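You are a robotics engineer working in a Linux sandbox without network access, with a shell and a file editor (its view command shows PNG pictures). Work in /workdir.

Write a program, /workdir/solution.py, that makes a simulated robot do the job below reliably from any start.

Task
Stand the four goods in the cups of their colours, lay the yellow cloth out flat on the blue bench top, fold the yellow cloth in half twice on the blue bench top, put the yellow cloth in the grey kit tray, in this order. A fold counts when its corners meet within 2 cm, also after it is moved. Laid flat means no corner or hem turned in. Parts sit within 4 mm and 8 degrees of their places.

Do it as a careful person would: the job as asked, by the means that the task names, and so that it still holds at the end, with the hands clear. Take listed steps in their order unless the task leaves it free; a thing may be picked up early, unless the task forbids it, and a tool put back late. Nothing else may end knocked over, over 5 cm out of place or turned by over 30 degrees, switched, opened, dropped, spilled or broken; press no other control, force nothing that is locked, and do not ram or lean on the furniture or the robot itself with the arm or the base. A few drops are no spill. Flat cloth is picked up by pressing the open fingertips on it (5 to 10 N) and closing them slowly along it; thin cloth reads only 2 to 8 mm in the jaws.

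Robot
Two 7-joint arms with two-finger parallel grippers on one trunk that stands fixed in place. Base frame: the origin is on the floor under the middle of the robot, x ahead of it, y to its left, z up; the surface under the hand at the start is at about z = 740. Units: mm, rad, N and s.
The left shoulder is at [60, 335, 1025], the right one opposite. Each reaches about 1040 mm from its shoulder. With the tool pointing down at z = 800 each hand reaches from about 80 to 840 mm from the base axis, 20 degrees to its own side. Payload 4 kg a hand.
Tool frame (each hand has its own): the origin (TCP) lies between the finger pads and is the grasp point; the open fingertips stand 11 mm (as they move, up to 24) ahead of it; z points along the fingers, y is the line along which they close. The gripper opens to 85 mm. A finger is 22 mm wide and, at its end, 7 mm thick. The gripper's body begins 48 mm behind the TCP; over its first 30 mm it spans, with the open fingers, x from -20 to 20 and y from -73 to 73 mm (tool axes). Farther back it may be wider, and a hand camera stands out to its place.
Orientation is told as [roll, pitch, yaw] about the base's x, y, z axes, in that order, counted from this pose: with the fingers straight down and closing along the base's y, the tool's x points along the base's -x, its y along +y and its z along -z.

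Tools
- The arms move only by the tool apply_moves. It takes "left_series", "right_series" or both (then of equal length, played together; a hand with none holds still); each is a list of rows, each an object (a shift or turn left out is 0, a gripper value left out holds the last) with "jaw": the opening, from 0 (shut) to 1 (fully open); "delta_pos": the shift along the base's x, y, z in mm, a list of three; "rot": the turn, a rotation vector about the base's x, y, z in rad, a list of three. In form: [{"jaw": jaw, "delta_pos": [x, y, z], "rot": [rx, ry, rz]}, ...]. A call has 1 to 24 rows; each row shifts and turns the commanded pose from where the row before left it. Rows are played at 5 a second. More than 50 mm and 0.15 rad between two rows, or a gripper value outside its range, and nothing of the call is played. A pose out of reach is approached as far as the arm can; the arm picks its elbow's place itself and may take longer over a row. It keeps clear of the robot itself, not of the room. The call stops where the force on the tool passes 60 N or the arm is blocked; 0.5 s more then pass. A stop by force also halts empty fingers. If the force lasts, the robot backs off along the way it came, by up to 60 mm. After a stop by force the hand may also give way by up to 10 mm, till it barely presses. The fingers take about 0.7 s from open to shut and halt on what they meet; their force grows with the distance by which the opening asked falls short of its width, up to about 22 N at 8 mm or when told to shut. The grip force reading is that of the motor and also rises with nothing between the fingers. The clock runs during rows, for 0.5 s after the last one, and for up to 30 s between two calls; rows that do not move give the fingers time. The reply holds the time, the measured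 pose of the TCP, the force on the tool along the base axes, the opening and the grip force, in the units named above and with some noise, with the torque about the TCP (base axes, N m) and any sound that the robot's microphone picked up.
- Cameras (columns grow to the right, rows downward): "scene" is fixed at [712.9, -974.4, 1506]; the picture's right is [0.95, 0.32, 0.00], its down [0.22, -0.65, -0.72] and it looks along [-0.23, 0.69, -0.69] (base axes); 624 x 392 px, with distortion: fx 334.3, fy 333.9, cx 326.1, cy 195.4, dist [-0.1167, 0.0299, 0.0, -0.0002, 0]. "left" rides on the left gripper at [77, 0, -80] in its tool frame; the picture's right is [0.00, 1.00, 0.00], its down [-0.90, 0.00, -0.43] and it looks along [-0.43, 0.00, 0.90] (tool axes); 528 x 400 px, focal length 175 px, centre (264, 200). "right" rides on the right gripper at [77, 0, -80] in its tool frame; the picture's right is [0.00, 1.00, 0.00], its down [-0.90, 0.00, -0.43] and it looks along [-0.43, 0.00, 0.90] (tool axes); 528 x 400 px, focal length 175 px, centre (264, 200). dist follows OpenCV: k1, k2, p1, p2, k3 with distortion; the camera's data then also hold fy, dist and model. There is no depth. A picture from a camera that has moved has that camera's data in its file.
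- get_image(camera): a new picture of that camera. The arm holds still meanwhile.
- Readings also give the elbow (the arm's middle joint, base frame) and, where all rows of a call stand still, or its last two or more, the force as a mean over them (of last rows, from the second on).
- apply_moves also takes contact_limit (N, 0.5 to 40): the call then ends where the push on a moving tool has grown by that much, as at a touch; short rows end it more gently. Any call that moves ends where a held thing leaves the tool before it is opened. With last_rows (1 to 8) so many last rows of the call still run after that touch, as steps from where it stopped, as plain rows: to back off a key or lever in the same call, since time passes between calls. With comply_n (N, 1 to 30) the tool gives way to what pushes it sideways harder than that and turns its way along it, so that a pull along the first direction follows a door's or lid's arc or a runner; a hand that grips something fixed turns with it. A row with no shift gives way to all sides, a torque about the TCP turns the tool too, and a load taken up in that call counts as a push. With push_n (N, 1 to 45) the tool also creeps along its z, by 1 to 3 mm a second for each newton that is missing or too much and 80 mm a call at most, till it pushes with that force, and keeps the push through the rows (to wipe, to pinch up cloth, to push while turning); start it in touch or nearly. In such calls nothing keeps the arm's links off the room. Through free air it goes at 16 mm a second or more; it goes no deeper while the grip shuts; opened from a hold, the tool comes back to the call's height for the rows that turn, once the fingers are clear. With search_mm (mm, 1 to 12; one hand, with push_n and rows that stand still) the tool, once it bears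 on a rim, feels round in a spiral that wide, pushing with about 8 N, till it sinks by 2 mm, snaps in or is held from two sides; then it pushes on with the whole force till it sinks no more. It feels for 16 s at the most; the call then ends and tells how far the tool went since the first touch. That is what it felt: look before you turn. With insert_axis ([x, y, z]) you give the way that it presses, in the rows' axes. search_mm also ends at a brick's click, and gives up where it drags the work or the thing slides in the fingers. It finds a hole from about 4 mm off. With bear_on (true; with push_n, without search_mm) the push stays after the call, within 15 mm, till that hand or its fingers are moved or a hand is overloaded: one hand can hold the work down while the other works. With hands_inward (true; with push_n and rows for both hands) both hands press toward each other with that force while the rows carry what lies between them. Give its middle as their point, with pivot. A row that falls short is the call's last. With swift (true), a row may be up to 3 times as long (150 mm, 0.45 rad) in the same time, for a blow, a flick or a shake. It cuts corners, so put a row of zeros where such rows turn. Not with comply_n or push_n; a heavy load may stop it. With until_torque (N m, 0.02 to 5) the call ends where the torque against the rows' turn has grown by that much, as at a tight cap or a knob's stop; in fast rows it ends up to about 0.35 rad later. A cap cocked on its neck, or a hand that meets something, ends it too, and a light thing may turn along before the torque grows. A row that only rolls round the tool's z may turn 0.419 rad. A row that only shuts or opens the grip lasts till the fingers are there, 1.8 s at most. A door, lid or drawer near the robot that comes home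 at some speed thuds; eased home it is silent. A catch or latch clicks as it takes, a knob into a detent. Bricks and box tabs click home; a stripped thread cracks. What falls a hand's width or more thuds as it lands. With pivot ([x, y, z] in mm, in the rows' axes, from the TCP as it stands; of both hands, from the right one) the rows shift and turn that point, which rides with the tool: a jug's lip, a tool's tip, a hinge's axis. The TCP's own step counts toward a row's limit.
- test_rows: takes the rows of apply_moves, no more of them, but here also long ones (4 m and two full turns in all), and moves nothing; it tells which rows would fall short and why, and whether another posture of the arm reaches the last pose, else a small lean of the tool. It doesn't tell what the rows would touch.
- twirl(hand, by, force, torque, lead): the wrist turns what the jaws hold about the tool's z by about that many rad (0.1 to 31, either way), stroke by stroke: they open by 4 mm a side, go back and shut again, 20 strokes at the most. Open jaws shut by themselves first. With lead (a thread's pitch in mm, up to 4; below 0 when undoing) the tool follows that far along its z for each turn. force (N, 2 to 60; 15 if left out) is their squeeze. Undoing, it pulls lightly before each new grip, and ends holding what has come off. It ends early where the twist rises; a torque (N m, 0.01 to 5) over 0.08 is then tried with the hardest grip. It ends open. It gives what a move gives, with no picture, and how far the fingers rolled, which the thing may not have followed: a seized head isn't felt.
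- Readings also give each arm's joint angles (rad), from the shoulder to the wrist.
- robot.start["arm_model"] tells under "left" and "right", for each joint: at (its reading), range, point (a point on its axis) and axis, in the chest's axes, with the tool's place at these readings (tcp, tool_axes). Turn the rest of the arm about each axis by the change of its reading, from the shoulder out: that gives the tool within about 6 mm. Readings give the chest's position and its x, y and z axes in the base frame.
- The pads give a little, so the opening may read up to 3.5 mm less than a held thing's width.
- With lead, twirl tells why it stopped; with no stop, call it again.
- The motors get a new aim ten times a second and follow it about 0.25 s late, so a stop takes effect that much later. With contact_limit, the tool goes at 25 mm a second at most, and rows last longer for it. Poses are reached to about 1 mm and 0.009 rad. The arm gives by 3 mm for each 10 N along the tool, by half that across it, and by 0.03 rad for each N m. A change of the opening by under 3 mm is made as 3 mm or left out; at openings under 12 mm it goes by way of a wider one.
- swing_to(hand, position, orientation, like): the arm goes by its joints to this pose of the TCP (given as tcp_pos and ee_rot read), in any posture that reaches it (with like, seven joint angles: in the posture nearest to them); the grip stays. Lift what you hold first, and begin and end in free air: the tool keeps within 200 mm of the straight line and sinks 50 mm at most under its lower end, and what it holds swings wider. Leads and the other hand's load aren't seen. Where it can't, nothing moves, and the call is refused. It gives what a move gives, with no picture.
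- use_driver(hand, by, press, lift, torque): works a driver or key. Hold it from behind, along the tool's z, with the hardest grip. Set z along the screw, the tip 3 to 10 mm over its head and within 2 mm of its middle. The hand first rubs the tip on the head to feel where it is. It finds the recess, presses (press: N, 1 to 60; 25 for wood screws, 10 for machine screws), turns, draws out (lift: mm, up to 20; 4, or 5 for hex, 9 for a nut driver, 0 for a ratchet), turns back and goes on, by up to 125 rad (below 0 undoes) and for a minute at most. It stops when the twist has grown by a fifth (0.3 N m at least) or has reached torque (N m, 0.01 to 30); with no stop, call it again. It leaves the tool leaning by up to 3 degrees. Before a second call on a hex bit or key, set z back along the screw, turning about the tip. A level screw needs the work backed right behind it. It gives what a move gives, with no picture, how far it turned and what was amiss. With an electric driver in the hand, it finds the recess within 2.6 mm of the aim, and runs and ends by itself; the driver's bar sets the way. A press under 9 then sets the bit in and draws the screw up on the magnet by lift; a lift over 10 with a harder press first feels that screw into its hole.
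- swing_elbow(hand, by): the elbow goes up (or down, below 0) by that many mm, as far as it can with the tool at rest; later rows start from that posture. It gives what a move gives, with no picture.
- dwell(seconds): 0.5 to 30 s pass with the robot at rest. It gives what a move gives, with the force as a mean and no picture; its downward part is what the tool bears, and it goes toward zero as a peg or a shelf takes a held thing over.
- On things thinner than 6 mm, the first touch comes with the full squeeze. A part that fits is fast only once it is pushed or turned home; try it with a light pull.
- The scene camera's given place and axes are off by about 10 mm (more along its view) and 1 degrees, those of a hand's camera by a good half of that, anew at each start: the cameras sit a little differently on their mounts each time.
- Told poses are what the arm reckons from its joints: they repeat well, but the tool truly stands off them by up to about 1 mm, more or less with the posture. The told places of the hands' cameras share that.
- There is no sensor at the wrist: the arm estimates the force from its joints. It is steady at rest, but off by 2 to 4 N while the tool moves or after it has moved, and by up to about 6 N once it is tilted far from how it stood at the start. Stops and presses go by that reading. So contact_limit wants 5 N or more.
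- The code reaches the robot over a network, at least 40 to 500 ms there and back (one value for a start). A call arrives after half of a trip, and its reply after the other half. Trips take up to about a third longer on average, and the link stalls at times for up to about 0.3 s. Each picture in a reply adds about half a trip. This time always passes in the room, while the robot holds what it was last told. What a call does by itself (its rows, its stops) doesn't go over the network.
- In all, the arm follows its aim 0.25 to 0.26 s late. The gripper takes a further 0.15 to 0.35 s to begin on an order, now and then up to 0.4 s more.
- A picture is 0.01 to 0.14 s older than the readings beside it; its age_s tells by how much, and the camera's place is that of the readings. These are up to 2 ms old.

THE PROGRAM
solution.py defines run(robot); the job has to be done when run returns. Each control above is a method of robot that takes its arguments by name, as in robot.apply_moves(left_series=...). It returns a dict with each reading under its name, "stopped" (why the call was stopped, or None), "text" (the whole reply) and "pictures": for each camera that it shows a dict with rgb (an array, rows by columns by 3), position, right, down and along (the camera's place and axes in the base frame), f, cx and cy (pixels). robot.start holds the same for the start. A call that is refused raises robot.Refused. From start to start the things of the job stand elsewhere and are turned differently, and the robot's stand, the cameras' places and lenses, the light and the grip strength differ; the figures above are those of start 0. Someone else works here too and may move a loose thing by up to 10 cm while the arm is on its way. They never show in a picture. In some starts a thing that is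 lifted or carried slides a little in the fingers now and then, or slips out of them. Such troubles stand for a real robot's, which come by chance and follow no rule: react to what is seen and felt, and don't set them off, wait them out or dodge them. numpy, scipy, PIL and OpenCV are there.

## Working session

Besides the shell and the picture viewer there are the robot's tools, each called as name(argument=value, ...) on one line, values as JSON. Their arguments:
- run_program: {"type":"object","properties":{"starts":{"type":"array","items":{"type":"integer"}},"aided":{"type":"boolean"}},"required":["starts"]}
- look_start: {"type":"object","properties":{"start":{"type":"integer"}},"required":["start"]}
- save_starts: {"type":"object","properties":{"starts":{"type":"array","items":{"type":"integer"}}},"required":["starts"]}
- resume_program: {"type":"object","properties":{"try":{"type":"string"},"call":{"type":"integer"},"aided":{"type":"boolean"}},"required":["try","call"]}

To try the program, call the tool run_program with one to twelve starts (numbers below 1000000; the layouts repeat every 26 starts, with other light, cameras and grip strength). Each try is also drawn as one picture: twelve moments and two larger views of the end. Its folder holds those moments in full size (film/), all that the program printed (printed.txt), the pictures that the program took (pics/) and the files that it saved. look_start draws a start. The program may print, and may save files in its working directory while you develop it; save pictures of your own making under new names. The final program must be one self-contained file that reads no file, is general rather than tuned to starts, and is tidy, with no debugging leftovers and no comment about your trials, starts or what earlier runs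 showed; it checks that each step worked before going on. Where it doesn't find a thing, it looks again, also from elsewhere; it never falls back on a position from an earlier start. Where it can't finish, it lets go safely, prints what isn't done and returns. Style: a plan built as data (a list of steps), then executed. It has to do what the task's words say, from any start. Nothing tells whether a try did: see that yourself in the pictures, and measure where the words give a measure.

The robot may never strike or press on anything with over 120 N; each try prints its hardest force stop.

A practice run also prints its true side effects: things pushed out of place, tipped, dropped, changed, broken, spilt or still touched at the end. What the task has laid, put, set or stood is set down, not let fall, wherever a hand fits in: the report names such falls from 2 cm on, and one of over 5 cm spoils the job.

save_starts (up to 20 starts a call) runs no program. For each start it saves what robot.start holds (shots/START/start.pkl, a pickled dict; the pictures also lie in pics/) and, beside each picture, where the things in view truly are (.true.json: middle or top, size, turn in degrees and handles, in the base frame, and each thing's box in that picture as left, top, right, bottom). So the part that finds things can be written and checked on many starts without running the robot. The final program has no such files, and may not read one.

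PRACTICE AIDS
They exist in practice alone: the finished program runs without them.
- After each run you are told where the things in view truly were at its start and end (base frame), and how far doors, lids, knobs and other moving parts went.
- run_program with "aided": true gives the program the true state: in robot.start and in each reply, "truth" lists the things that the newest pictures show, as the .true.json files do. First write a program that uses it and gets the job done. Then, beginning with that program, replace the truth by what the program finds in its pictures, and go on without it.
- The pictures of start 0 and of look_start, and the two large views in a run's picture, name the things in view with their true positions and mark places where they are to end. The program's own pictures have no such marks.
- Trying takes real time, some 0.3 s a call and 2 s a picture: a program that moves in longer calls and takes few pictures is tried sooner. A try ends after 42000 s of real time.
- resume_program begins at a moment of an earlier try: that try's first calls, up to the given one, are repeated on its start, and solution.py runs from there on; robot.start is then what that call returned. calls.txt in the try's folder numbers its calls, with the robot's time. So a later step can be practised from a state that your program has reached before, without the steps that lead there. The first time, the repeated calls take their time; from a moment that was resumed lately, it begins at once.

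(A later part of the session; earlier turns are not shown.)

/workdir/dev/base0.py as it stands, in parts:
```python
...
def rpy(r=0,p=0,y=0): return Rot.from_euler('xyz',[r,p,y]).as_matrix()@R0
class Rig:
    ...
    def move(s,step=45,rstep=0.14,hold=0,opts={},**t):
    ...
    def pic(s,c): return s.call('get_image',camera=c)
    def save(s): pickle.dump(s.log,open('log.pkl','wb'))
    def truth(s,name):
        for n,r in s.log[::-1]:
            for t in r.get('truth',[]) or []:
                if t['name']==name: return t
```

run_program(starts=[0], aided=true)

```text
start 0: the program ran to its end; ended at 15 s after 12 calls; force stops 0; side effects: ck cloth is still touched; picture: runs/003_start0/film.png
truly, at the start (base frame, mm): teal spray bottle middle [541.0, -56.0, 794.0], turned -56.0 degrees; orange keyboard brush middle [745.0, -133.0, 779.0], turned 116.0 degrees; red air blower middle [387.0, -106.0, 796.0], turned -158.0 degrees; purple swab tube middle [469.0, -104.0, 786.0], turned 141.0 degrees; yellow cloth middle [554.0, 109.0, 761.0], its own corners [[528.0, 75.0, 741.0], [626.0, 55.0, 741.0], [534.0, 49.0, 741.0], [510.0, 249.0, 741.0]], 24% lying open; blue bench top top [555.0, -55.0, 740.0], turned -90.0 degrees; grey kit tray top [429.0, -345.0, 744.0], turned -90.0 degrees; grey kit tray middle [465.0, -345.0, 755.0], turned -90.0 degrees
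truly, at the end (base frame, mm): teal spray bottle middle [541.0, -56.0, 794.0], turned -56.0 degrees; orange keyboard brush middle [745.0, -133.0, 779.0], turned 116.0 degrees; red air blower middle [387.0, -106.0, 796.0], turned -158.0 degrees; purple swab tube middle [469.0, -104.0, 786.0], turned 141.0 degrees; yellow cloth middle [556.0, 161.0, 1061.0], its own corners [[528.0, 154.0, 1063.0], [620.0, 138.0, 983.0], [523.0, 140.0, 1039.0], [533.0, 154.0, 936.0]], 12% lying open; blue bench top top [555.0, -55.0, 740.0], turned -90.0 degrees; grey kit tray top [429.0, -345.0, 744.0], turned -90.0 degrees; grey kit tray middle [465.0, -345.0, 755.0], turned -90.0 degrees
08, 1.635, 0.956, 1.234, 2.395]
right_elbow: [324.0, -550.9, 1266.9]
left joints allow a turn about the tool's z of: [1.047, -6.283]
right joints allow a turn about the tool's z of: [6.283, -0.873]
chest position: [-0.2, 0.1, 1024.9]
chest axes: [[1.0, 0.0, 0.0], [0.0, 1.0, 0.0], [0.0, 0.0, 1.0]] dict_keys(['stopped', 'text', 't', 'left_tcp_pos', 'left_ee_rot', 'left_contact_force', 'left_torque', 'left_gripper_width', 'left_gripper_force', 'left_joint angles', 'left_elbow', 'right_tcp_pos', 'right_ee_rot', 'right_contact_force', 'right_torque', 'right_gripper_width', 'right_gripper_force', 'right_joint angles', 'right_elbow', "left joints allow a turn about the tool's z of", "right joints allow a turn about the tool's z of", 'chest position', 'chest axes', 'truth', 'pictures'])
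2 get_image t None real 0.5 stop None ('l', None, None, None) ('r', None, None, None) ['left']
taken dict_keys(['stopped', 'text', 'taken', 'truth', 'pictures'])
3 get_image t None real 0.5 stop None ('l', None, None, None) ('r', None, None, None) ['right']
4 apply_moves t 3.6 real 4.1 stop None ('l', [554.4, 108.2, 765.3], [0.4, 0.5, -0.6], 85.1) ('r', [599.4, -344.1, 811.8], [1.6, 1.4, 2.0], 85.1) []
5 get_image t None real 1.3 stop None ('l', None, None, None) ('r', None, None, None) ['right']
6 apply_moves t 7.5 real 33.6 stop None ('l', [555.7, 108.7, 770.6], [-0.6, 2.4, 7.4], 11.1) ('r', [599.4, -344.8, 811.6], [0.6, 1.2, 1.6], 85.1) []
7 apply_moves t 10.5 real 24.6 stop None ('l', [553.5, 159.0, 1095.4], [-0.6, 0.7, 0.3], 10.4) ('r', [559.8, -249.9, 899.3], [2.0, 1.3, -1.4], 85.1) []
8 apply_moves t 13.4 real 25.1 stop None ('l', [553.3, 159.1, 1095.2], [-0.9, 0.2, 0.2], 10.4) ('r', [554.1, -175.6, 935.4], [1.6, 0.5, -0.6], 85.1) []
9 apply_moves t 14.3 real 7.6 stop None ('l', [553.4, 159.0, 1095.1], [-0.3, 0.6, -0.7], 10.4) ('r', [553.2, -170.9, 934.9], [2.2, -0.3, 0.2], 85.1) []
10 get_image t None real 1.5 stop None ('l', None, None, None) ('r', None, None, None) ['right']
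11 get_image t None real 2.4 stop None ('l', None, None, None) ('r', None, None, None) ['left']
12 get_image t None real 2.7 stop None ('l', None, None, None) ('r', None, None, None) ['scene']
{'name': 'yellow cloth', 'centre': [556.0, 161.0, 1061.0], 'corners': [[631.0, 174.0, 1045.0], [505.0, 221.0, 995.0], [476.0, 179.0, 1079.0], [580.0, 93.0, 1005.0]], 'top_z': 1126.0, 'own_corners': [[528.0, 154.0, 1063.0], [620.0, 138.0, 983.0], [523.0, 140.0, 1039.0], [533.0, 154.0, 936.0]], 'lies_open': 0.12}
```

```bash
cd /workdir; ls -R runs/003_start0; cat runs/003_start0/printed.txt | cut -c1-400 | head -40; cat runs/003_start0/calls.txt
```

```text
runs/003_start0:
calls.txt
film
film.png
log.pkl
pics
printed.txt
solution.py

runs/003_start0/film:
00_0s.png
01_0s.png
02_7s.png
03_7s.png
04_7s.png
05_13s.png
06_13s.png
07_15s.png
08_15s.png
09_15s.png
10_15s.png
11_15s.png

runs/003_start0/pics:
000_left.json
000_left.png
000_right.json
000_right.png
000_scene.json
000_scene.png
002_left.json
002_left.png
003_right.json
003_right.png
005_right.json
005_right.png
012_right.json
012_right.png
013_left.json
013_left.png
014_scene.json
014_scene.png
<class 'list'> [{'name': 'teal spray bottle', 'centre': [541.0, -56.0, 794.0], 'size': [34.0, 34.0, 109.0], 'yaw': -56.0, 'tilt': 0, 'foot_top_z': [740.0, 849.0]}, {'name': 'orange keyboard brush', 'centre': [745.0, -133.0, 779.0], 'size': [27.0, 27.0, 79.0], 'yaw': 116.0, 'tilt': 0, 'foot_top_z': [740.0, 819.0]}, {'name': 'red air blower', 'centre': [387.0, -106.0, 796.0], 'size': [42.0, 42.0, 11
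['Refused', 'start']
1 apply_moves t 1.8 real 1.6 stop None ('l', [534.0, 109.0, 879.3], [-0.3, 0.2, 0.0], 85.1) ('r', [540.3, -344.8, 858.9], [1.0, 0.8, 0.4], 85.1) []
t: 1.8
left_tcp_pos: [534.0, 109.0, 879.3]
left_ee_rot: [0.002, 0.002, 0.0]
left_contact_force: [-0.3, 0.2, 0.0]
left_torque: [0.0, -0.03, -0.07]
left_gripper_width: 85.1
left_gripper_force: 0.1
left_joint angles: [0.131, 0.73, -0.531, 1.461, 0.396, 1.059, 2.398]
left_elbow: [337.2, 300.0, 1340.9]
right_tcp_pos: [540.3, -344.8, 858.9]
right_ee_rot: [0.0, 0.0, -0.002]
right_contact_force: [1.0, 0.8, 0.4]
right_torque: [-0.14, 0.16, -0.2]
right_gripper_width: 85.1
right_gripper_force: 0.0
right_joint angles: [-0.668, 0.97, -1.208, 1.635, 0.956, 1.234, 2.395]
right_elbow: [324.0, -550.9, 1266.9]
left joints allow a turn about the tool's z of: [1.047, -6.283]
right joints allow a turn about the tool's z of: [6.283, -0.873]
chest position: [-0.2, 0.1, 1024.9]
chest axes: [[1.0, 0.0, 0.0], [0.0, 1.0, 0.0], [0.0, 0.0, 1.0]] dict_keys(['stopped', 'text', 't', 'left_tcp_pos', 'left_ee_rot', 'left_contact_force', 'left_torque', 'left_gripper_width', 'left_gripper_force', 'left_joint angles', 'left_elbow', 'right_tcp_pos', 'right_ee_rot', 'right_contact_force', 'right_torque', 'right_gripper_width', 'right_gripper_force', 'right_joint angles', 'right_elbow',
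2 get_image t None real 0.5 stop None ('l', None, None, None) ('r', None, None, None) ['left']
taken dict_keys(['stopped', 'text', 'taken', 'truth', 'pictures'])
3 get_image t None real 0.5 stop None ('l', None, None, None) ('r', None, None, None) ['right']
4 apply_moves t 3.6 real 4.1 stop None ('l', [554.4, 108.2, 765.3], [0.4, 0.5, -0.6], 85.1) ('r', [599.4, -344.1, 811.8], [1.6, 1.4, 2.0], 85.1) []
5 get_image t None real 1.3 stop None ('l', None, None, None) ('r', None, None, None) ['right']
6 apply_moves t 7.5 real 33.6 stop None ('l', [555.7, 108.7, 770.6], [-0.6, 2.4, 7.4], 11.1) ('r', [599.4, -344.8, 811.6], [0.6, 1.2, 1.6], 85.1) []
7 apply_moves t 10.5 real 24.6 stop None ('l', [553.5, 159.0, 1095.4], [-0.6, 0.7, 0.3], 10.4) ('r', [559.8, -249.9, 899.3], [2.0, 1.3, -1.4], 85.1) []
8 apply_moves t 13.4 real 25.1 stop None ('l', [553.3, 159.1, 1095.2], [-0.9, 0.2, 0.2], 10.4) ('r', [554.1, -175.6, 935.4], [1.6, 0.5, -0.6], 85.1) []
9 apply_moves t 14.3 real 7.6 stop None ('l', [553.4, 159.0, 1095.1], [-0.3, 0.6, -0.7], 10.4) ('r', [553.2, -170.9, 934.9], [2.2, -0.3, 0.2], 85.1) []
10 get_image t None real 1.5 stop None ('l', None, None, None) ('r', None, None, None) ['right']
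11 get_image t None real 2.4 stop None ('l', None, None, None) ('r', None, None, None) ['left']
12 get_image t None real 2.7 stop None ('l', None, None, None) ('r', None, None, None) ['scene']
{'name': 'yellow cloth', 'centre': [556.0, 161.0, 1061.0], 'corners': [[631.0, 174.0, 1045.0], [505.0, 221.0, 995.0], [476.0, 179.0, 1079.0], [580.0, 93.0, 1005.0]], 'top_z': 1126.0, 'own_corners': [[528.0, 154.0, 1063.0], [620.0, 138.0, 983.0], [523.0, 140.0, 1039.0], [533.0, 154.0, 936.0]], 'lies_open': 0.12}
1 1.8 s apply_moves
2 1.9 s get_image
3 2.1 s get_image
4 3.6 s apply_moves
5 3.8 s get_image
6 7.5 s apply_moves
7 10.5 s apply_moves
8 13.4 s apply_moves
9 14.3 s apply_moves
10 14.4 s get_image
11 14.6 s get_image
12 14.9 s get_image
```

View /workdir/runs/003_start0/film.png

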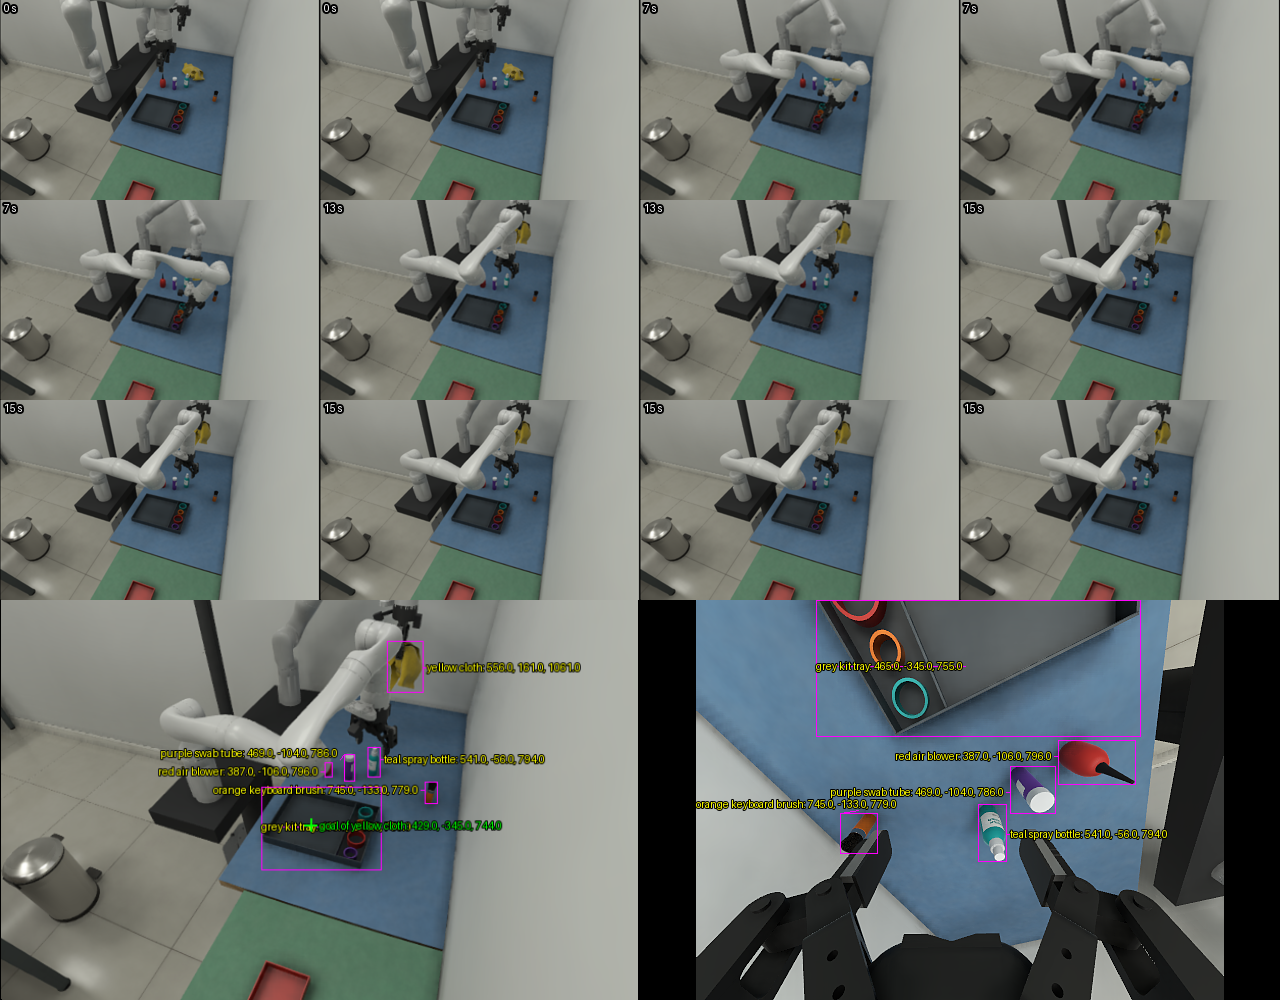

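```bash
cd /workdir; cat > dev/tile.py <<'E'
import sys,cv2,numpy as np,os
# usage: tile.py out cols scale files...
out,cols,sc=sys.argv[1],int(sys.argv[2]),float(sys.argv[3]); ims=[]
for f in sys.argv[4:]:
    im=cv2.imread(f); im=cv2.resize(im,None,fx=sc,fy=sc,interpolation=cv2.INTER_CUBIC if sc>1 else cv2.INTER_AREA)
    cv2.putText(im,'/'.join(f.split('/')[-3::2])[:-4],(4,14),0,0.45,(0,0,255),1); ims.append(im)
h=max(i.shape[0] for i in ims); w=max(i.shape[1] for i in ims)
ims=[cv2.copyMakeBorder(i,0,h-i.shape[0],0,w-i.shape[1],0) for i in ims]
while len(ims)%cols: ims.append(np.zeros_like(ims[0]))
cv2.imwrite(out,np.vstack([np.hstack(ims[i:i+cols]) for i in range(0,len(ims),cols)]))
E
P=runs/003_start0/pics; python3 dev/tile.py view/a.png 2 1.6 $P/002_left.png $P/003_right.png $P/005_right.png $P/013_left.png; python3 - <<'E'
import pickle
L=pickle.load(open('/workdir/runs/003_start0/log.pkl','rb'))
for i in (6,8,9): print(L[i][1]['text'][:1500]); print()
E
```

```text
t: 7.5
left_tcp_pos: [555.7, 108.7, 770.6]
left_ee_rot: [-0.005, -0.009, 0.0]
left_contact_force: [-0.6, 2.4, 7.4]
left_mean force: [0.04, 0.91, 4.22]
left_torque: [-0.36, 0.0, -0.15]
left_gripper_width: 11.1
left_gripper_force: 21.6
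left_joint angles: [0.155, 0.915, -0.464, 1.487, 0.492, 0.846, 2.351]
left_elbow: [389.0, 284.0, 1283.9]
right_tcp_pos: [599.4, -344.8, 811.6]
right_ee_rot: [0.0, 0.431, 0.005]
right_contact_force: [0.6, 1.2, 1.6]
right_mean force: [0.67, 1.22, 1.65]
right_torque: [-0.23, -0.09, 0.04]
right_gripper_width: 85.1
right_gripper_force: 0.1
right_joint angles: [-0.314, 1.3, -1.038, 0.819, 0.846, 1.796, 2.761]
right_elbow: [441.9, -463.1, 1141.9]
left joints allow a turn about the tool's z of: [1.047, -6.283]
chest position: [-0.4, 0.1, 1024.9]
chest axes: [[1.0, 0.0, 0.0002], [0.0, 1.0, 0.0], [-0.0002, 0.0, 1.0]]

t: 13.4
left_tcp_pos: [553.3, 159.1, 1095.2]
left_ee_rot: [0.0, 0.004, 0.0]
left_contact_force: [-0.9, 0.2, 0.2]
left_torque: [-0.11, -0.11, -0.07]
left_gripper_width: 10.4
left_gripper_force: 18.6
left_joint angles: [0.051, 0.583, -0.592, 0.988, 0.311, 1.651, 2.606]
left_elbow: [288.0, 324.9, 1378.2]
right_tcp_pos: [554.1, -175.6, 935.4]
right_ee_rot: [-0.003, 0.0, 1.145]
right_contact_force: [1.6, 0.5, -0.6]
right_torque: [-0.08, 0.36, -0.28]
right_gripper_width: 85.1
right_gripper_force: 0.1
right_joint angles: [-0.222, 1.419, -2.035, 1.395, 1.494, 2.051, 3.06]
right_elbow: [462.0, -435.2, 1094.1]
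right hand out of reach, approached as far as the arm can: row 10 (row 10: joint 6, 7 at its end (1 is at the shoulder); short by 9.0 mm and 0.122 rad)
right joints allow a turn about the tool's z of: [6.283, 0.0]
chest position: [-0.2, 0.1, 1024.9]
chest axes: [[1.0, 0.0, 0.0], [0.0, 1.0, 0.0], [0.0, 0.0, 1.0]]

t: 14.3
left_tcp_pos: [553.4, 159.0, 1095.1]
left_ee_rot: [0.0, 0.004, 0.0]
left_contact_force: [-0.3, 0.6, -0.7]
left_torque: [-0.14, -0.05, -0.08]
left_gripper_width: 10.4
left_gripper_force: 19.5
left_joint angles: [0.051, 0.583, -0.592, 0.988, 0.311, 1.651, 2.606]
left_elbow: [289.0, 324.9, 1378.1]
right_tcp_pos: [553.2, -170.9, 934.9]
right_ee_rot: [0.012, -0.066, 1.16]
right_contact_force: [2.2, -0.3, 0.2]
right_torque: [-0.09, 0.45, -0.11]
right_gripper_width: 85.1
right_gripper_force: 0.1
right_joint angles: [-0.236, 1.464, -2.11, 1.433, 1.52, 2.051, 3.06]
right_elbow: [463.1, -442.1, 1074.9]
right hand out of reach, approached as far as the arm can: row 1 (row 1: joint 6, 7 at its end (1 is at the shoulder); short by 6.0 mm and 0.052 rad)
right joints allow a turn about the tool's z of: [6.283, 0.0]
chest position: [-0.1, 0.1, 1024.9]
chest axes: [[1.0, 0.0, -0.0001], [0.0, 1.0, 0.0], [0.0001, 0.0, 1.0]]
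```

View /workdir/view/a.png

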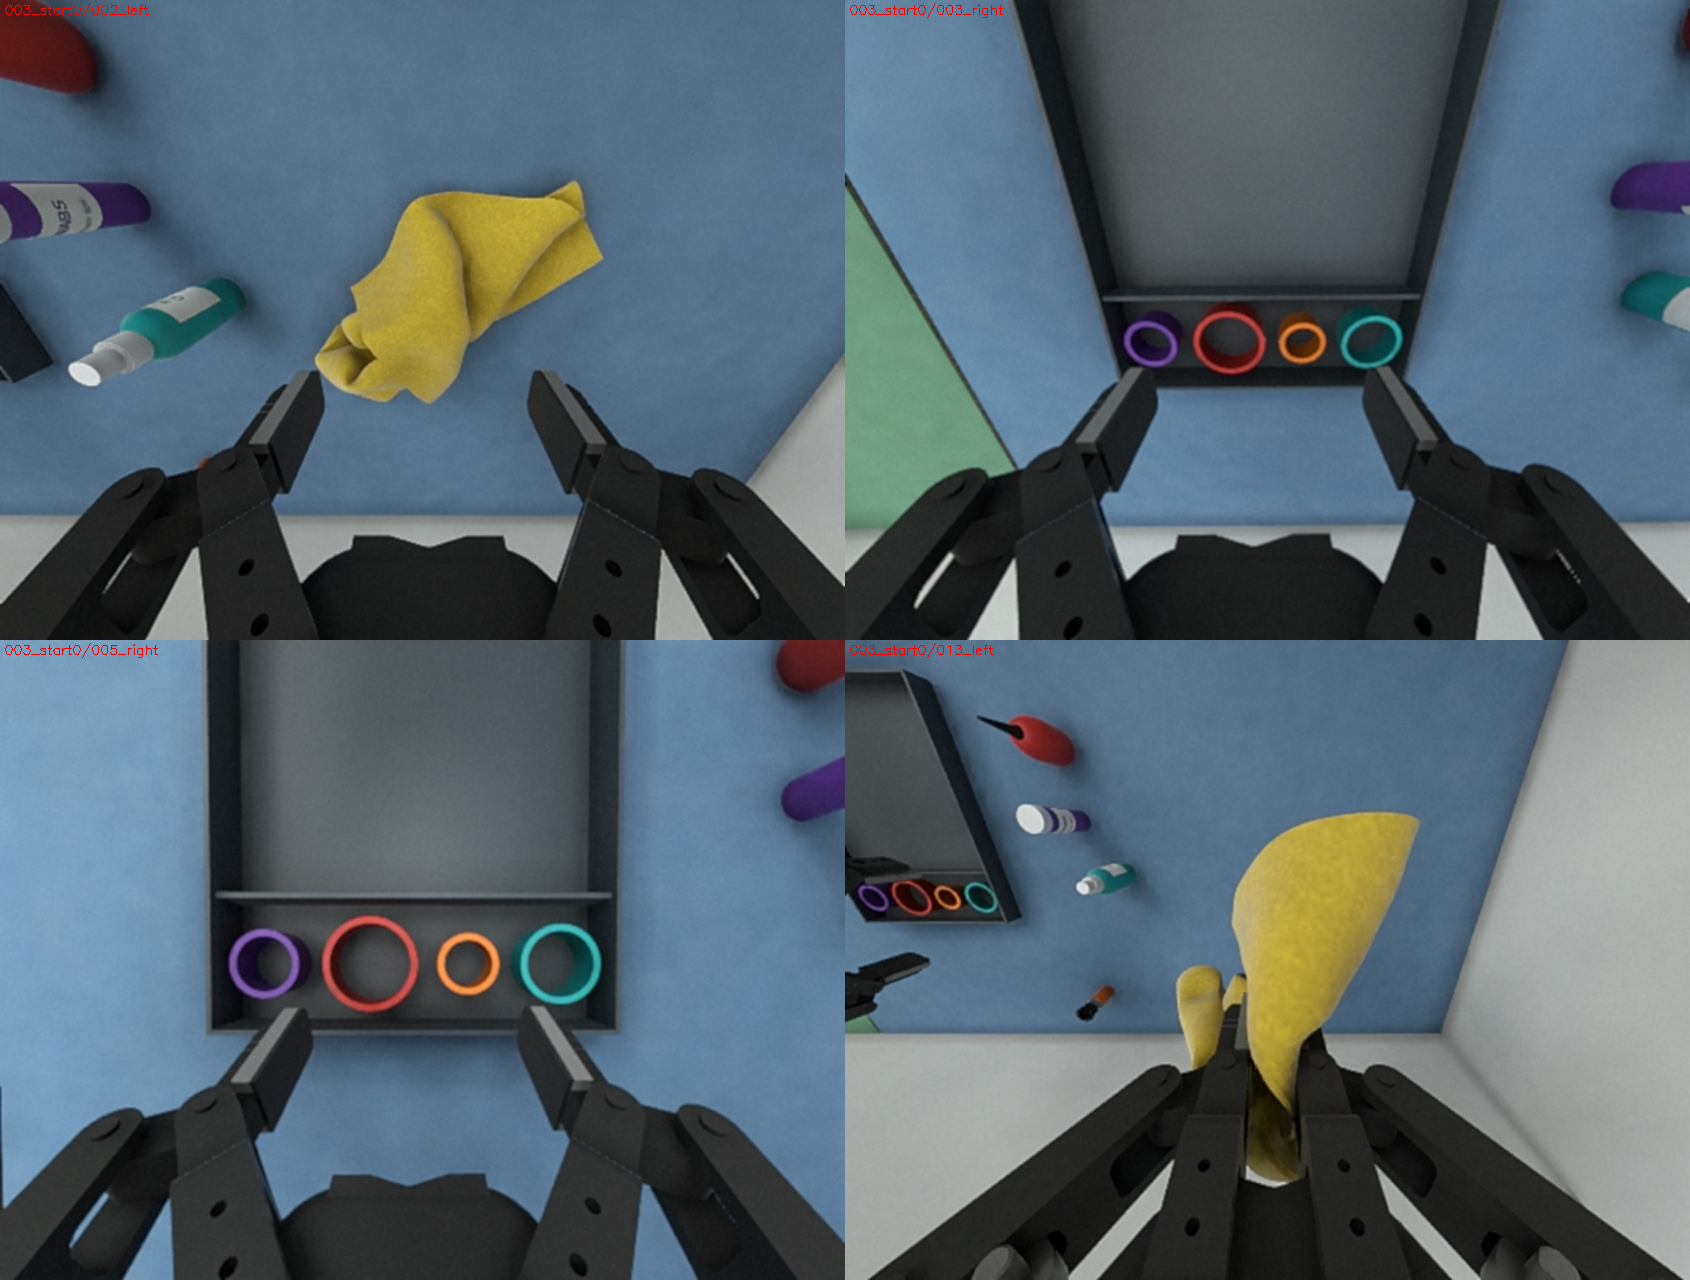

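```bash
cd /workdir; cat dev/base0.py > solution.py; cat >> solution.py <<'E'
def run(robot):
    g=Rig(robot); print('wall',time.time())
    try: go(g)
    finally: g.save(); print('wall',time.time())
def tip(w): return 11+np.sqrt(57.5**2-(w/2-5.5)**2)-44
def pinch(g,h,xy,yaw,w=35):
    g.move(**{h:([xy[0],xy[1],800],rpy(0,0,yaw),w/85)})
    g.move(step=20,**{h:([xy[0],xy[1],740+tip(w)+3],rpy(0,0,yaw),w/85)})
    g.pic(h)
    rows=[{'jaw':w/85}]*3+[{'jaw':w/85*k/4} for k in (3,2,1,0,0,0)]
    r=g.rows({h+'_series':rows},push_n=7); print(r['text'])
    g.pic(h)
def go(g):
    t=g.truth('yellow cloth'); c=np.array(t['centre']); k=np.array(t['own_corners'][3])
    d=(c-k)[:2]; d/=np.linalg.norm(d)
    yaw=(np.arctan2(d[1],d[0])-np.pi/2+np.pi/2+0.8)%np.pi-0.8   # close across the diagonal
    p=k[:2]+d*25
    pinch(g,'left',p,yaw)
    b=np.array(g.truth('blue bench top')['top'])
    g.move(left=([p[0],p[1],950],None,0))
    g.move(left=([b[0]-180,b[1]+300,1230],rpy(),0),right=([b[0]-150,b[1]-50,1000],rpy(0.9,0,0),1))
    g.pic('right');g.pic('left');g.pic('scene')
    print(g.truth('yellow cloth'))
    g.move(left=([b[0]-200,b[1]+300,1160],rpy(),0))
    g.move(step=30,left=([b[0]+200,b[1]+300,790],rpy(),0),right=([b[0]-50,b[1]+50,1000],rpy(0.4,0,0),1))
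    g.pic('right');g.pic('left');g.pic('scene')
    print(g.truth('yellow cloth'))
E
```

```text
(no output)
```

run_program(starts=[0,2,6,15], aided=true)

```text
start 0: the program ran to its end; ended at 24 s after 15 calls; force stops 0; side effects: none; picture: runs/004_start0/film.png
truly, at the start (base frame, mm): teal spray bottle middle [541.0, -56.0, 794.0], turned -56.0 degrees; orange keyboard brush middle [745.0, -133.0, 779.0], turned 116.0 degrees; red air blower middle [387.0, -106.0, 796.0], turned -158.0 degrees; purple swab tube middle [469.0, -104.0, 786.0], turned 141.0 degrees; yellow cloth middle [554.0, 109.0, 761.0], its own corners [[528.0, 75.0, 741.0], [626.0, 55.0, 741.0], [534.0, 49.0, 741.0], [510.0, 249.0, 741.0]], 24% lying open; blue bench top top [555.0, -55.0, 740.0], turned -90.0 degrees; grey kit tray top [429.0, -345.0, 744.0], turned -90.0 degrees; grey kit tray middle [465.0, -345.0, 755.0], turned -90.0 degrees
truly, at the end (base frame, mm): teal spray bottle middle [541.0, -56.0, 794.0], turned -56.0 degrees; orange keyboard brush middle [745.0, -133.0, 779.0], turned 116.0 degrees; red air blower middle [387.0, -106.0, 796.0], turned -158.0 degrees; purple swab tube middle [469.0, -104.0, 786.0], turned 141.0 degrees; yellow cloth middle [555.0, 112.0, 761.0], its own corners [[528.0, 75.0, 741.0], [626.0, 55.0, 741.0], [532.0, 53.0, 741.0], [534.0, 259.0, 741.0]], 25% lying open; blue bench top top [555.0, -55.0, 740.0], turned -90.0 degrees; grey kit tray top [429.0, -345.0, 744.0], turned -90.0 degrees; grey kit tray middle [465.0, -345.0, 755.0], turned -90.0 degrees
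286.1, 1039.0]
right_ee_rot: [0.0, -0.002, -0.002]
right_contact_force: [0.1, 0.2, -0.2]
right_mean force: [0.1, 0.15, -0.24]
right_torque: [-0.02, 0.02, -0.01]
right_gripper_width: 85.1
right_gripper_force: 0.0
right_joint angles: [-0.735, 0.649, -1.471, 1.573, 0.648, 1.508, 2.384]
right_elbow: [236.9, -505.0, 1364.1]
left joints allow a turn about the tool's z of: [2.967, -5.061]
chest position: [-0.3, -0.0, 1024.9]
chest axes: [[1.0, 0.0, 0.0001], [0.0, 1.0, 0.0001], [-0.0001, -0.0001, 1.0]]
5 get_image t None real 1.9 stop None ('l', None, None, None) ('r', None, None, None) ['left']
6 apply_moves t 14.3 real 7.1 stop stopped in row 4 (left hand): the held thing left the tool; the commanded pose is now the measured one ('l', [517.6, 226.1, 884.4], [-0.1, 0.9, 0.7], 0.0) ('r', [462.5, -286.0, 1038.9], [0.1, 0.1, -0.2], 85.1) []
7 apply_moves t 17.7 real 3.5 stop None ('l', [374.3, 246.4, 1230.4], [-0.4, 0.8, -0.2], 0.0) ('r', [405.3, -105.3, 999.2], [4.0, -1.5, -0.3], 85.1) []
8 get_image t None real 1.0 stop None ('l', None, None, None) ('r', None, None, None) ['right']
9 get_image t None real 0.6 stop None ('l', None, None, None) ('r', None, None, None) ['left']
10 get_image t None real 0.8 stop None ('l', None, None, None) ('r', None, None, None) ['scene']
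{'name': 'yellow cloth', 'centre': [555.0, 112.0, 761.0], 'corners': [[650.0, 62.0, 741.0], [534.0, 259.0, 741.0], [467.0, 224.0, 748.0], [584.0, 21.0, 767.0]], 'top_z': 803.0, 'own_corners': [[528.0, 75.0, 741.0], [626.0, 55.0, 741.0], [532.0, 53.0, 741.0], [534.0, 259.0, 741.0]], 'lies_open': 0.25}
11 apply_moves t 19.4 real 1.3 stop None ('l', [354.8, 243.8, 1159.5], [0.1, 0.9, 0.6], 0.0) ('r', [405.3, -105.4, 999.4], [3.9, -1.0, -0.8], 85.1) []
12 apply_moves t 23.8 real 4.6 stop None ('l', [756.2, 245.6, 791.4], [0.7, 0.5, 0.7], 0.0) ('r', [503.6, -4.9, 999.9], [2.6, -0.4, -0.7], 85.1) []
13 get_image t None real 0.8 stop None ('l', None, None, None) ('r', None, None, None) ['right']
14 get_image t None real 0.6 stop None ('l', None, None, None) ('r', None, None, None) ['left']
15 get_image t None real 0.8 stop None ('l', None, None, None) ('r', None, None, None) ['scene']
{'name': 'yellow cloth', 'centre': [555.0, 112.0, 761.0], 'corners': [[650.0, 62.0, 741.0], [534.0, 259.0, 741.0], [467.0, 224.0, 748.0], [584.0, 21.0, 767.0]], 'top_z': 803.0, 'own_corners': [[528.0, 75.0, 741.0], [626.0, 55.0, 741.0], [532.0, 53.0, 741.0], [534.0, 259.0, 741.0]], 'lies_open': 0.25}
wall 1798803831.9623468

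start 2: the program ran to its end; ended at 20 s after 15 calls; force stops 0; side effects: ck cloth is still touched; picture: runs/004_start2/film.png
truly, at the start (base frame, mm): teal spray bottle middle [706.0, -3.0, 794.0], turned -160.0 degrees; orange keyboard brush middle [465.0, -101.0, 779.0], turned 68.0 degrees; red air blower middle [715.0, -242.0, 796.0], turned 25.0 degrees; purple swab tube middle [556.0, -35.0, 786.0], turned 19.0 degrees; yellow cloth middle [611.0, 158.0, 766.0], its own corners [[584.0, 125.0, 741.0], [682.0, 102.0, 741.0], [579.0, 91.0, 774.0], [604.0, 272.0, 742.0]], 19% lying open; blue bench top top [605.0, -5.0, 740.0], turned -90.0 degrees; grey kit tray top [479.0, -295.0, 744.0], turned -90.0 degrees; grey kit tray middle [515.0, -295.0, 755.0], turned -90.0 degrees
truly, at the end (base frame, mm): teal spray bottle middle [706.0, -3.0, 794.0], turned -160.0 degrees; orange keyboard brush middle [465.0, -101.0, 779.0], turned 68.0 degrees; red air blower middle [715.0, -242.0, 796.0], turned 25.0 degrees; purple swab tube middle [556.0, -35.0, 786.0], turned 19.0 degrees; yellow cloth middle [673.0, 292.0, 760.0], its own corners [[564.0, 359.0, 741.0], [524.0, 254.0, 748.0], [679.0, 321.0, 741.0], [781.0, 269.0, 743.0]], 26% lying open; blue bench top top [605.0, -5.0, 740.0], turned -90.0 degrees; grey kit tray top [479.0, -295.0, 744.0], turned -90.0 degrees; grey kit tray middle [515.0, -295.0, 755.0], turned -90.0 degrees
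, 0.003, 0.799, 1.361]
left_elbow: [380.2, 285.1, 1293.9]
right_tcp_pos: [420.7, -184.2, 1067.0]
right_ee_rot: [0.002, 0.0, 0.002]
right_contact_force: [0.0, 0.4, -0.4]
right_mean force: [0.02, 0.4, -0.38]
right_torque: [-0.08, -0.03, 0.08]
right_gripper_width: 85.1
right_gripper_force: 0.0
right_joint angles: [-0.354, 0.337, -1.012, 1.55, 0.286, 1.414, 2.466]
right_elbow: [182.9, -384.0, 1424.0]
left joints allow a turn about the tool's z of: [2.443, -5.236]
chest position: [-0.1, -0.0, 1024.7]
chest axes: [[1.0, 0.0, 0.0001], [0.0, 1.0, 0.0], [-0.0001, 0.0, 1.0]]
5 get_image t None real 1.7 stop None ('l', None, None, None) ('r', None, None, None) ['left']
6 apply_moves t 10.0 real 17.4 stop None ('l', [604.0, 247.1, 945.8], [0.4, -0.3, 1.2], 2.8) ('r', [420.8, -184.2, 1067.0], [-0.7, -0.3, -1.1], 85.1) []
7 apply_moves t 13.0 real 21.2 stop None ('l', [424.4, 295.8, 1230.5], [-1.5, -0.2, 0.5], 2.8) ('r', [454.2, -54.6, 1000.2], [-1.0, -0.1, 0.7], 85.1) []
8 get_image t None real 1.3 stop None ('l', None, None, None) ('r', None, None, None) ['right']
9 get_image t None real 1.5 stop None ('l', None, None, None) ('r', None, None, None) ['left']
10 get_image t None real 1.5 stop None ('l', None, None, None) ('r', None, None, None) ['scene']
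{'name': 'yellow cloth', 'centre': [416.0, 296.0, 1086.0], 'corners': [[477.0, 279.0, 1139.0], [418.0, 343.0, 942.0], [356.0, 289.0, 1046.0], [438.0, 235.0, 940.0]], 'top_z': 1227.0, 'own_corners': [[418.0, 343.0, 942.0], [445.0, 246.0, 920.0], [447.0, 338.0, 1098.0], [477.0, 279.0, 1139.0]], 'lies_open': 0.11}
11 apply_moves t 15.1 real 12.3 stop None ('l', [406.0, 294.3, 1160.0], [-0.6, 0.0, -0.5], 2.8) ('r', [454.2, -55.0, 1000.1], [-0.9, -0.2, 0.7], 85.1) []
12 apply_moves t 20.1 real 37.3 stop None ('l', [787.3, 294.5, 805.9], [-0.9, -0.8, 0.8], 2.8) ('r', [554.4, 46.0, 999.0], [-0.9, -1.3, 0.1], 85.1) []
13 get_image t None real 1.3 stop None ('l', None, None, None) ('r', None, None, None) ['right']
14 get_image t None real 1.4 stop None ('l', None, None, None) ('r', None, None, None) ['left']
15 get_image t None real 1.6 stop None ('l', None, None, None) ('r', None, None, None) ['scene']
{'name': 'yellow cloth', 'centre': [673.0, 292.0, 760.0], 'corners': [[814.0, 307.0, 792.0], [564.0, 359.0, 741.0], [530.0, 244.0, 742.0], [819.0, 289.0, 771.0]], 'top_z': 803.0, 'own_corners': [[564.0, 359.0, 741.0], [524.0, 254.0, 748.0], [679.0, 321.0, 741.0], [781.0, 269.0, 743.0]], 'lies_open': 0.26}
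wall 1798803891.8229163

start 6: the program ran to its end; ended at 28 s after 15 calls; force stops 0; side effects: ck cloth is still touched; picture: runs/004_start6/film.png
truly, at the start (base frame, mm): teal spray bottle middle [492.0, -139.0, 794.0], turned -84.0 degrees; orange keyboard brush middle [713.0, -96.0, 779.0], turned 71.0 degrees; red air blower middle [514.0, -10.0, 796.0], turned 30.0 degrees; purple swab tube middle [562.0, -79.0, 786.0], turned -69.0 degrees; yellow cloth middle [478.0, 134.0, 766.0], its own corners [[439.0, 101.0, 741.0], [524.0, 48.0, 743.0], [441.0, 47.0, 766.0], [475.0, 258.0, 741.0]], 19% lying open; blue bench top top [555.0, -5.0, 740.0], turned -90.0 degrees; grey kit tray top [429.0, -295.0, 744.0], turned -90.0 degrees; grey kit tray middle [465.0, -295.0, 755.0], turned -90.0 degrees
truly, at the end (base frame, mm): teal spray bottle middle [492.0, -139.0, 794.0], turned -84.0 degrees; orange keyboard brush middle [713.0, -96.0, 779.0], turned 71.0 degrees; red air blower middle [514.0, -10.0, 796.0], turned 30.0 degrees; purple swab tube middle [562.0, -79.0, 786.0], turned -69.0 degrees; yellow cloth middle [609.0, 283.0, 753.0], its own corners [[500.0, 334.0, 741.0], [443.0, 240.0, 744.0], [578.0, 318.0, 741.0], [719.0, 282.0, 741.0]], 34% lying open; blue bench top top [555.0, -5.0, 740.0], turned -90.0 degrees; grey kit tray top [429.0, -295.0, 744.0], turned -90.0 degrees; grey kit tray middle [465.0, -295.0, 755.0], turned -90.0 degrees
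 0.227, 0.527, 1.117]
left_elbow: [330.0, 308.1, 1347.0]
right_tcp_pos: [477.5, -260.2, 1025.7]
right_ee_rot: [0.0, -0.002, -0.002]
right_contact_force: [-0.7, 0.0, -0.3]
right_mean force: [-0.6, 0.03, -0.45]
right_torque: [0.03, -0.2, -0.11]
right_gripper_width: 85.1
right_gripper_force: 0.0
right_joint angles: [-0.59, 0.574, -1.239, 1.548, 0.548, 1.412, 2.452]
right_elbow: [240.0, -461.9, 1380.9]
left joints allow a turn about the tool's z of: [2.793, -5.411]
chest position: [-0.0, -0.1, 1024.8]
chest axes: [[1.0, 0.0, 0.0001], [0.0, 1.0, 0.0], [-0.0001, 0.0, 1.0]]
5 get_image t None real 3.2 stop None ('l', None, None, None) ('r', None, None, None) ['left']
6 apply_moves t 15.5 real 11.8 stop None ('l', [475.0, 233.2, 948.3], [0.1, 0.9, -0.3], 1.9) ('r', [477.6, -260.1, 1025.7], [-0.9, -0.1, -0.5], 85.1) []
7 apply_moves t 18.8 real 16.1 stop None ('l', [375.2, 296.5, 1230.2], [-0.5, 0.3, 0.2], 1.6) ('r', [404.0, -54.8, 1000.4], [-0.8, -1.9, -0.7], 85.1) []
8 get_image t None real 2.1 stop None ('l', None, None, None) ('r', None, None, None) ['right']
9 get_image t None real 2.1 stop None ('l', None, None, None) ('r', None, None, None) ['left']
10 get_image t None real 2.1 stop None ('l', None, None, None) ('r', None, None, None) ['scene']
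{'name': 'yellow cloth', 'centre': [352.0, 291.0, 1070.0], 'corners': [[420.0, 286.0, 952.0], [380.0, 334.0, 1194.0], [276.0, 294.0, 1023.0], [279.0, 241.0, 994.0]], 'top_z': 1219.0, 'own_corners': [[359.0, 324.0, 939.0], [340.0, 251.0, 899.0], [377.0, 331.0, 1025.0], [413.0, 282.0, 1128.0]], 'lies_open': 0.11}
11 apply_moves t 21.4 real 5.4 stop None ('l', [354.9, 294.2, 1159.5], [-0.7, 0.1, 0.1], 1.6) ('r', [404.2, -55.1, 1000.3], [-0.3, -1.7, -0.7], 85.1) []
12 apply_moves t 26.8 real 21.8 stop None ('l', [756.1, 295.3, 792.0], [0.6, 0.9, 0.1], 1.6) ('r', [504.9, 45.7, 1000.8], [-1.6, -1.4, -0.2], 85.1) []
13 get_image t None real 1.8 stop None ('l', None, None, None) ('r', None, None, None) ['right']
14 get_image t None real 1.9 stop None ('l', None, None, None) ('r', None, None, None) ['left']
15 get_image t None real 2.1 stop None ('l', None, None, None) ('r', None, None, None) ['scene']
{'name': 'yellow cloth', 'centre': [609.0, 283.0, 753.0], 'corners': [[757.0, 319.0, 751.0], [574.0, 391.0, 750.0], [445.0, 229.0, 749.0], [591.0, 198.0, 747.0]], 'top_z': 782.0, 'own_corners': [[500.0, 334.0, 741.0], [443.0, 240.0, 744.0], [578.0, 318.0, 741.0], [719.0, 282.0, 741.0]], 'lies_open': 0.34}
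wall 1798803898.333926

start 15: the program ran to its end; ended at 18 s after 15 calls; force stops 0; side effects: ck cloth is still touched; picture: runs/004_start15/film.png
truly, at the start (base frame, mm): teal spray bottle middle [746.0, -191.0, 794.0], turned 146.0 degrees; orange keyboard brush middle [544.0, -49.0, 779.0], turned 50.0 degrees; red air blower middle [670.0, -112.0, 796.0], turned 5.0 degrees; purple swab tube middle [431.0, -112.0, 786.0], turned -174.0 degrees; yellow cloth middle [556.0, 253.0, 764.0], its own corners [[506.0, 234.0, 742.0], [565.0, 178.0, 741.0], [491.0, 220.0, 760.0], [631.0, 355.0, 741.0]], 20% lying open; blue bench top top [605.0, -5.0, 740.0], turned -90.0 degrees; grey kit tray top [479.0, -295.0, 744.0], turned -90.0 degrees; grey kit tray middle [515.0, -295.0, 755.0], turned -90.0 degrees
truly, at the end (base frame, mm): teal spray bottle middle [746.0, -191.0, 794.0], turned 146.0 degrees; orange keyboard brush middle [544.0, -49.0, 779.0], turned 50.0 degrees; red air blower middle [670.0, -112.0, 796.0], turned 5.0 degrees; purple swab tube middle [431.0, -112.0, 786.0], turned -174.0 degrees; yellow cloth middle [638.0, 297.0, 756.0], its own corners [[588.0, 295.0, 741.0], [459.0, 258.0, 741.0], [672.0, 273.0, 741.0], [750.0, 253.0, 759.0]], 31% lying open; blue bench top top [605.0, -5.0, 740.0], turned -90.0 degrees; grey kit tray top [479.0, -295.0, 744.0], turned -90.0 degrees; grey kit tray middle [515.0, -295.0, 755.0], turned -90.0 degrees
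 0.312, 0.853, 1.993]
left_elbow: [386.1, 394.9, 1283.1]
right_tcp_pos: [421.5, -184.7, 1074.8]
right_ee_rot: [0.0, -0.001, -0.002]
right_contact_force: [2.1, -0.5, -1.6]
right_mean force: [2.03, -0.55, -1.66]
right_torque: [0.11, 0.25, 0.01]
right_gripper_width: 85.0
right_gripper_force: 0.1
right_joint angles: [-0.262, 0.288, -0.855, 1.532, 0.218, 1.421, 2.536]
right_elbow: [168.9, -367.0, 1430.0]
left joints allow a turn about the tool's z of: [1.571, -6.109]
chest position: [-0.0, -0.0, 1024.7]
chest axes: [[1.0, 0.0, 0.0001], [0.0, 1.0, 0.0001], [-0.0001, -0.0001, 1.0]]
5 get_image t None real 1.4 stop None ('l', None, None, None) ('r', None, None, None) ['left']
6 apply_moves t 8.0 real 12.5 stop None ('l', [614.4, 334.8, 946.8], [1.2, 0.9, 1.2], 2.7) ('r', [421.6, -184.7, 1074.8], [1.6, -0.4, -1.5], 85.0) []
7 apply_moves t 10.9 real 18.3 stop None ('l', [426.0, 295.1, 1228.9], [0.6, 1.5, 1.1], 2.7) ('r', [455.2, -54.7, 1000.8], [0.3, -2.8, -2.3], 85.0) []
8 get_image t None real 0.8 stop None ('l', None, None, None) ('r', None, None, None) ['right']
9 get_image t None real 1.1 stop None ('l', None, None, None) ('r', None, None, None) ['left']
10 get_image t None real 1.3 stop None ('l', None, None, None) ('r', None, None, None) ['scene']
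{'name': 'yellow cloth', 'centre': [396.0, 297.0, 1060.0], 'corners': [[464.0, 328.0, 1140.0], [345.0, 338.0, 948.0], [341.0, 251.0, 932.0], [397.0, 248.0, 930.0]], 'top_z': 1213.0, 'own_corners': [[429.0, 327.0, 931.0], [367.0, 243.0, 875.0], [453.0, 314.0, 1061.0], [417.0, 274.0, 1147.0]], 'lies_open': 0.1}
11 apply_moves t 12.9 real 10.2 stop None ('l', [404.7, 294.3, 1160.9], [0.1, 1.4, 0.7], 2.7) ('r', [455.3, -54.8, 1000.7], [-0.5, -3.3, -2.9], 85.0) []
12 apply_moves t 17.6 real 26.2 stop None ('l', [787.2, 293.9, 807.3], [0.8, 0.2, 0.9], 2.7) ('r', [553.9, 45.9, 999.8], [0.8, -1.8, -1.6], 85.0) []
13 get_image t None real 1.2 stop None ('l', None, None, None) ('r', None, None, None) ['right']
14 get_image t None real 1.3 stop None ('l', None, None, None) ('r', None, None, None) ['left']
15 get_image t None real 1.4 stop None ('l', None, None, None) ('r', None, None, None) ['scene']
{'name': 'yellow cloth', 'centre': [638.0, 297.0, 756.0], 'corners': [[794.0, 276.0, 773.0], [755.0, 330.0, 762.0], [519.0, 342.0, 752.0], [459.0, 258.0, 741.0]], 'top_z': 798.0, 'own_corners': [[588.0, 295.0, 741.0], [459.0, 258.0, 741.0], [672.0, 273.0, 741.0], [750.0, 253.0, 759.0]], 'lies_open': 0.31}
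wall 1798803872.1269207
```

```bash
cd /workdir; ls runs; grep wall runs/*/printed.txt
```

```text
003_start0
004_start0
004_start15
004_start2
004_start6
runs/004_start0/printed.txt:wall 1798803763.7043378
runs/004_start0/printed.txt:wall 1798803831.9623468
runs/004_start15/printed.txt:wall 1798803763.8711696
runs/004_start15/printed.txt:wall 1798803872.1269207
runs/004_start2/printed.txt:wall 1798803763.8375692
runs/004_start2/printed.txt:wall 1798803891.8229163
runs/004_start6/printed.txt:wall 1798803763.7010317
runs/004_start6/printed.txt:wall 1798803898.333926
```

```bash
cd /workdir; ls runs/004_start2/pics | grep png | tr '\n' ' '; F=""; for s in 0 2 6 15; do P=runs/004_start$s/pics; L=($(ls $P/*left.png)); R=($(ls $P/*right.png)); F="$F ${L[1]} ${L[2]} ${R[1]} ${R[2]}"; done; python3 dev/tile.py view/a.png 4 0.9 $F; grep -h "^[1-4] apply" runs/004_start*/printed.txt | cut -c1-110
```

```text
000_left.png 000_right.png 000_scene.png 003_left.png 006_left.png 010_right.png 011_left.png 012_scene.png 016_right.png 017_left.png 018_scene.png 1 apply_moves t 3.4 real 2.7 stop None ('l', [517.7, 225.9, 799.6], [-0.1, 1.4, 0.5], 35.1) ('r', [462.5, -286
2 apply_moves t 4.4 real 1.7 stop None ('l', [517.3, 225.2, 766.4], [1.3, 0.7, 1.0], 35.1) ('r', [462.5, -286.
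4 apply_moves t 12.7 real 40.0 stop None ('l', [517.7, 223.9, 766.2], [-1.4, 0.8, 7.0], 8.9) ('r', [462.4, -28
1 apply_moves t 2.0 real 2.9 stop None ('l', [616.3, 335.2, 799.7], [0.7, 0.3, 1.8], 35.1) ('r', [421.5, -184.
2 apply_moves t 2.9 real 4.3 stop None ('l', [616.7, 334.5, 767.0], [-0.1, 1.2, 1.5], 35.1) ('r', [421.6, -184
4 apply_moves t 6.2 real 24.4 stop None ('l', [617.2, 334.9, 768.7], [1.6, 1.7, 8.4], 6.2) ('r', [421.5, -184.
1 apply_moves t 3.0 real 3.8 stop None ('l', [605.2, 246.1, 800.5], [-0.1, -0.6, 0.9], 35.2) ('r', [420.7, -18
2 apply_moves t 3.9 real 4.4 stop None ('l', [606.0, 246.9, 767.3], [-1.4, 1.1, 4.6], 35.2) ('r', [420.8, -184
4 apply_moves t 7.6 real 20.4 stop None ('l', [607.2, 247.1, 767.6], [0.9, 0.0, 7.0], 2.8) ('r', [420.7, -184.
1 apply_moves t 3.2 real 3.6 stop None ('l', [476.0, 232.7, 799.8], [0.1, -0.2, 1.2], 35.2) ('r', [477.6, -260
2 apply_moves t 4.4 real 5.7 stop None ('l', [475.7, 232.7, 767.4], [-0.1, 1.9, 4.8], 35.2) ('r', [477.6, -260
4 apply_moves t 13.0 real 53.0 stop None ('l', [475.9, 232.8, 767.8], [-0.9, 0.7, 6.8], 1.9) ('r', [477.5, -26
```

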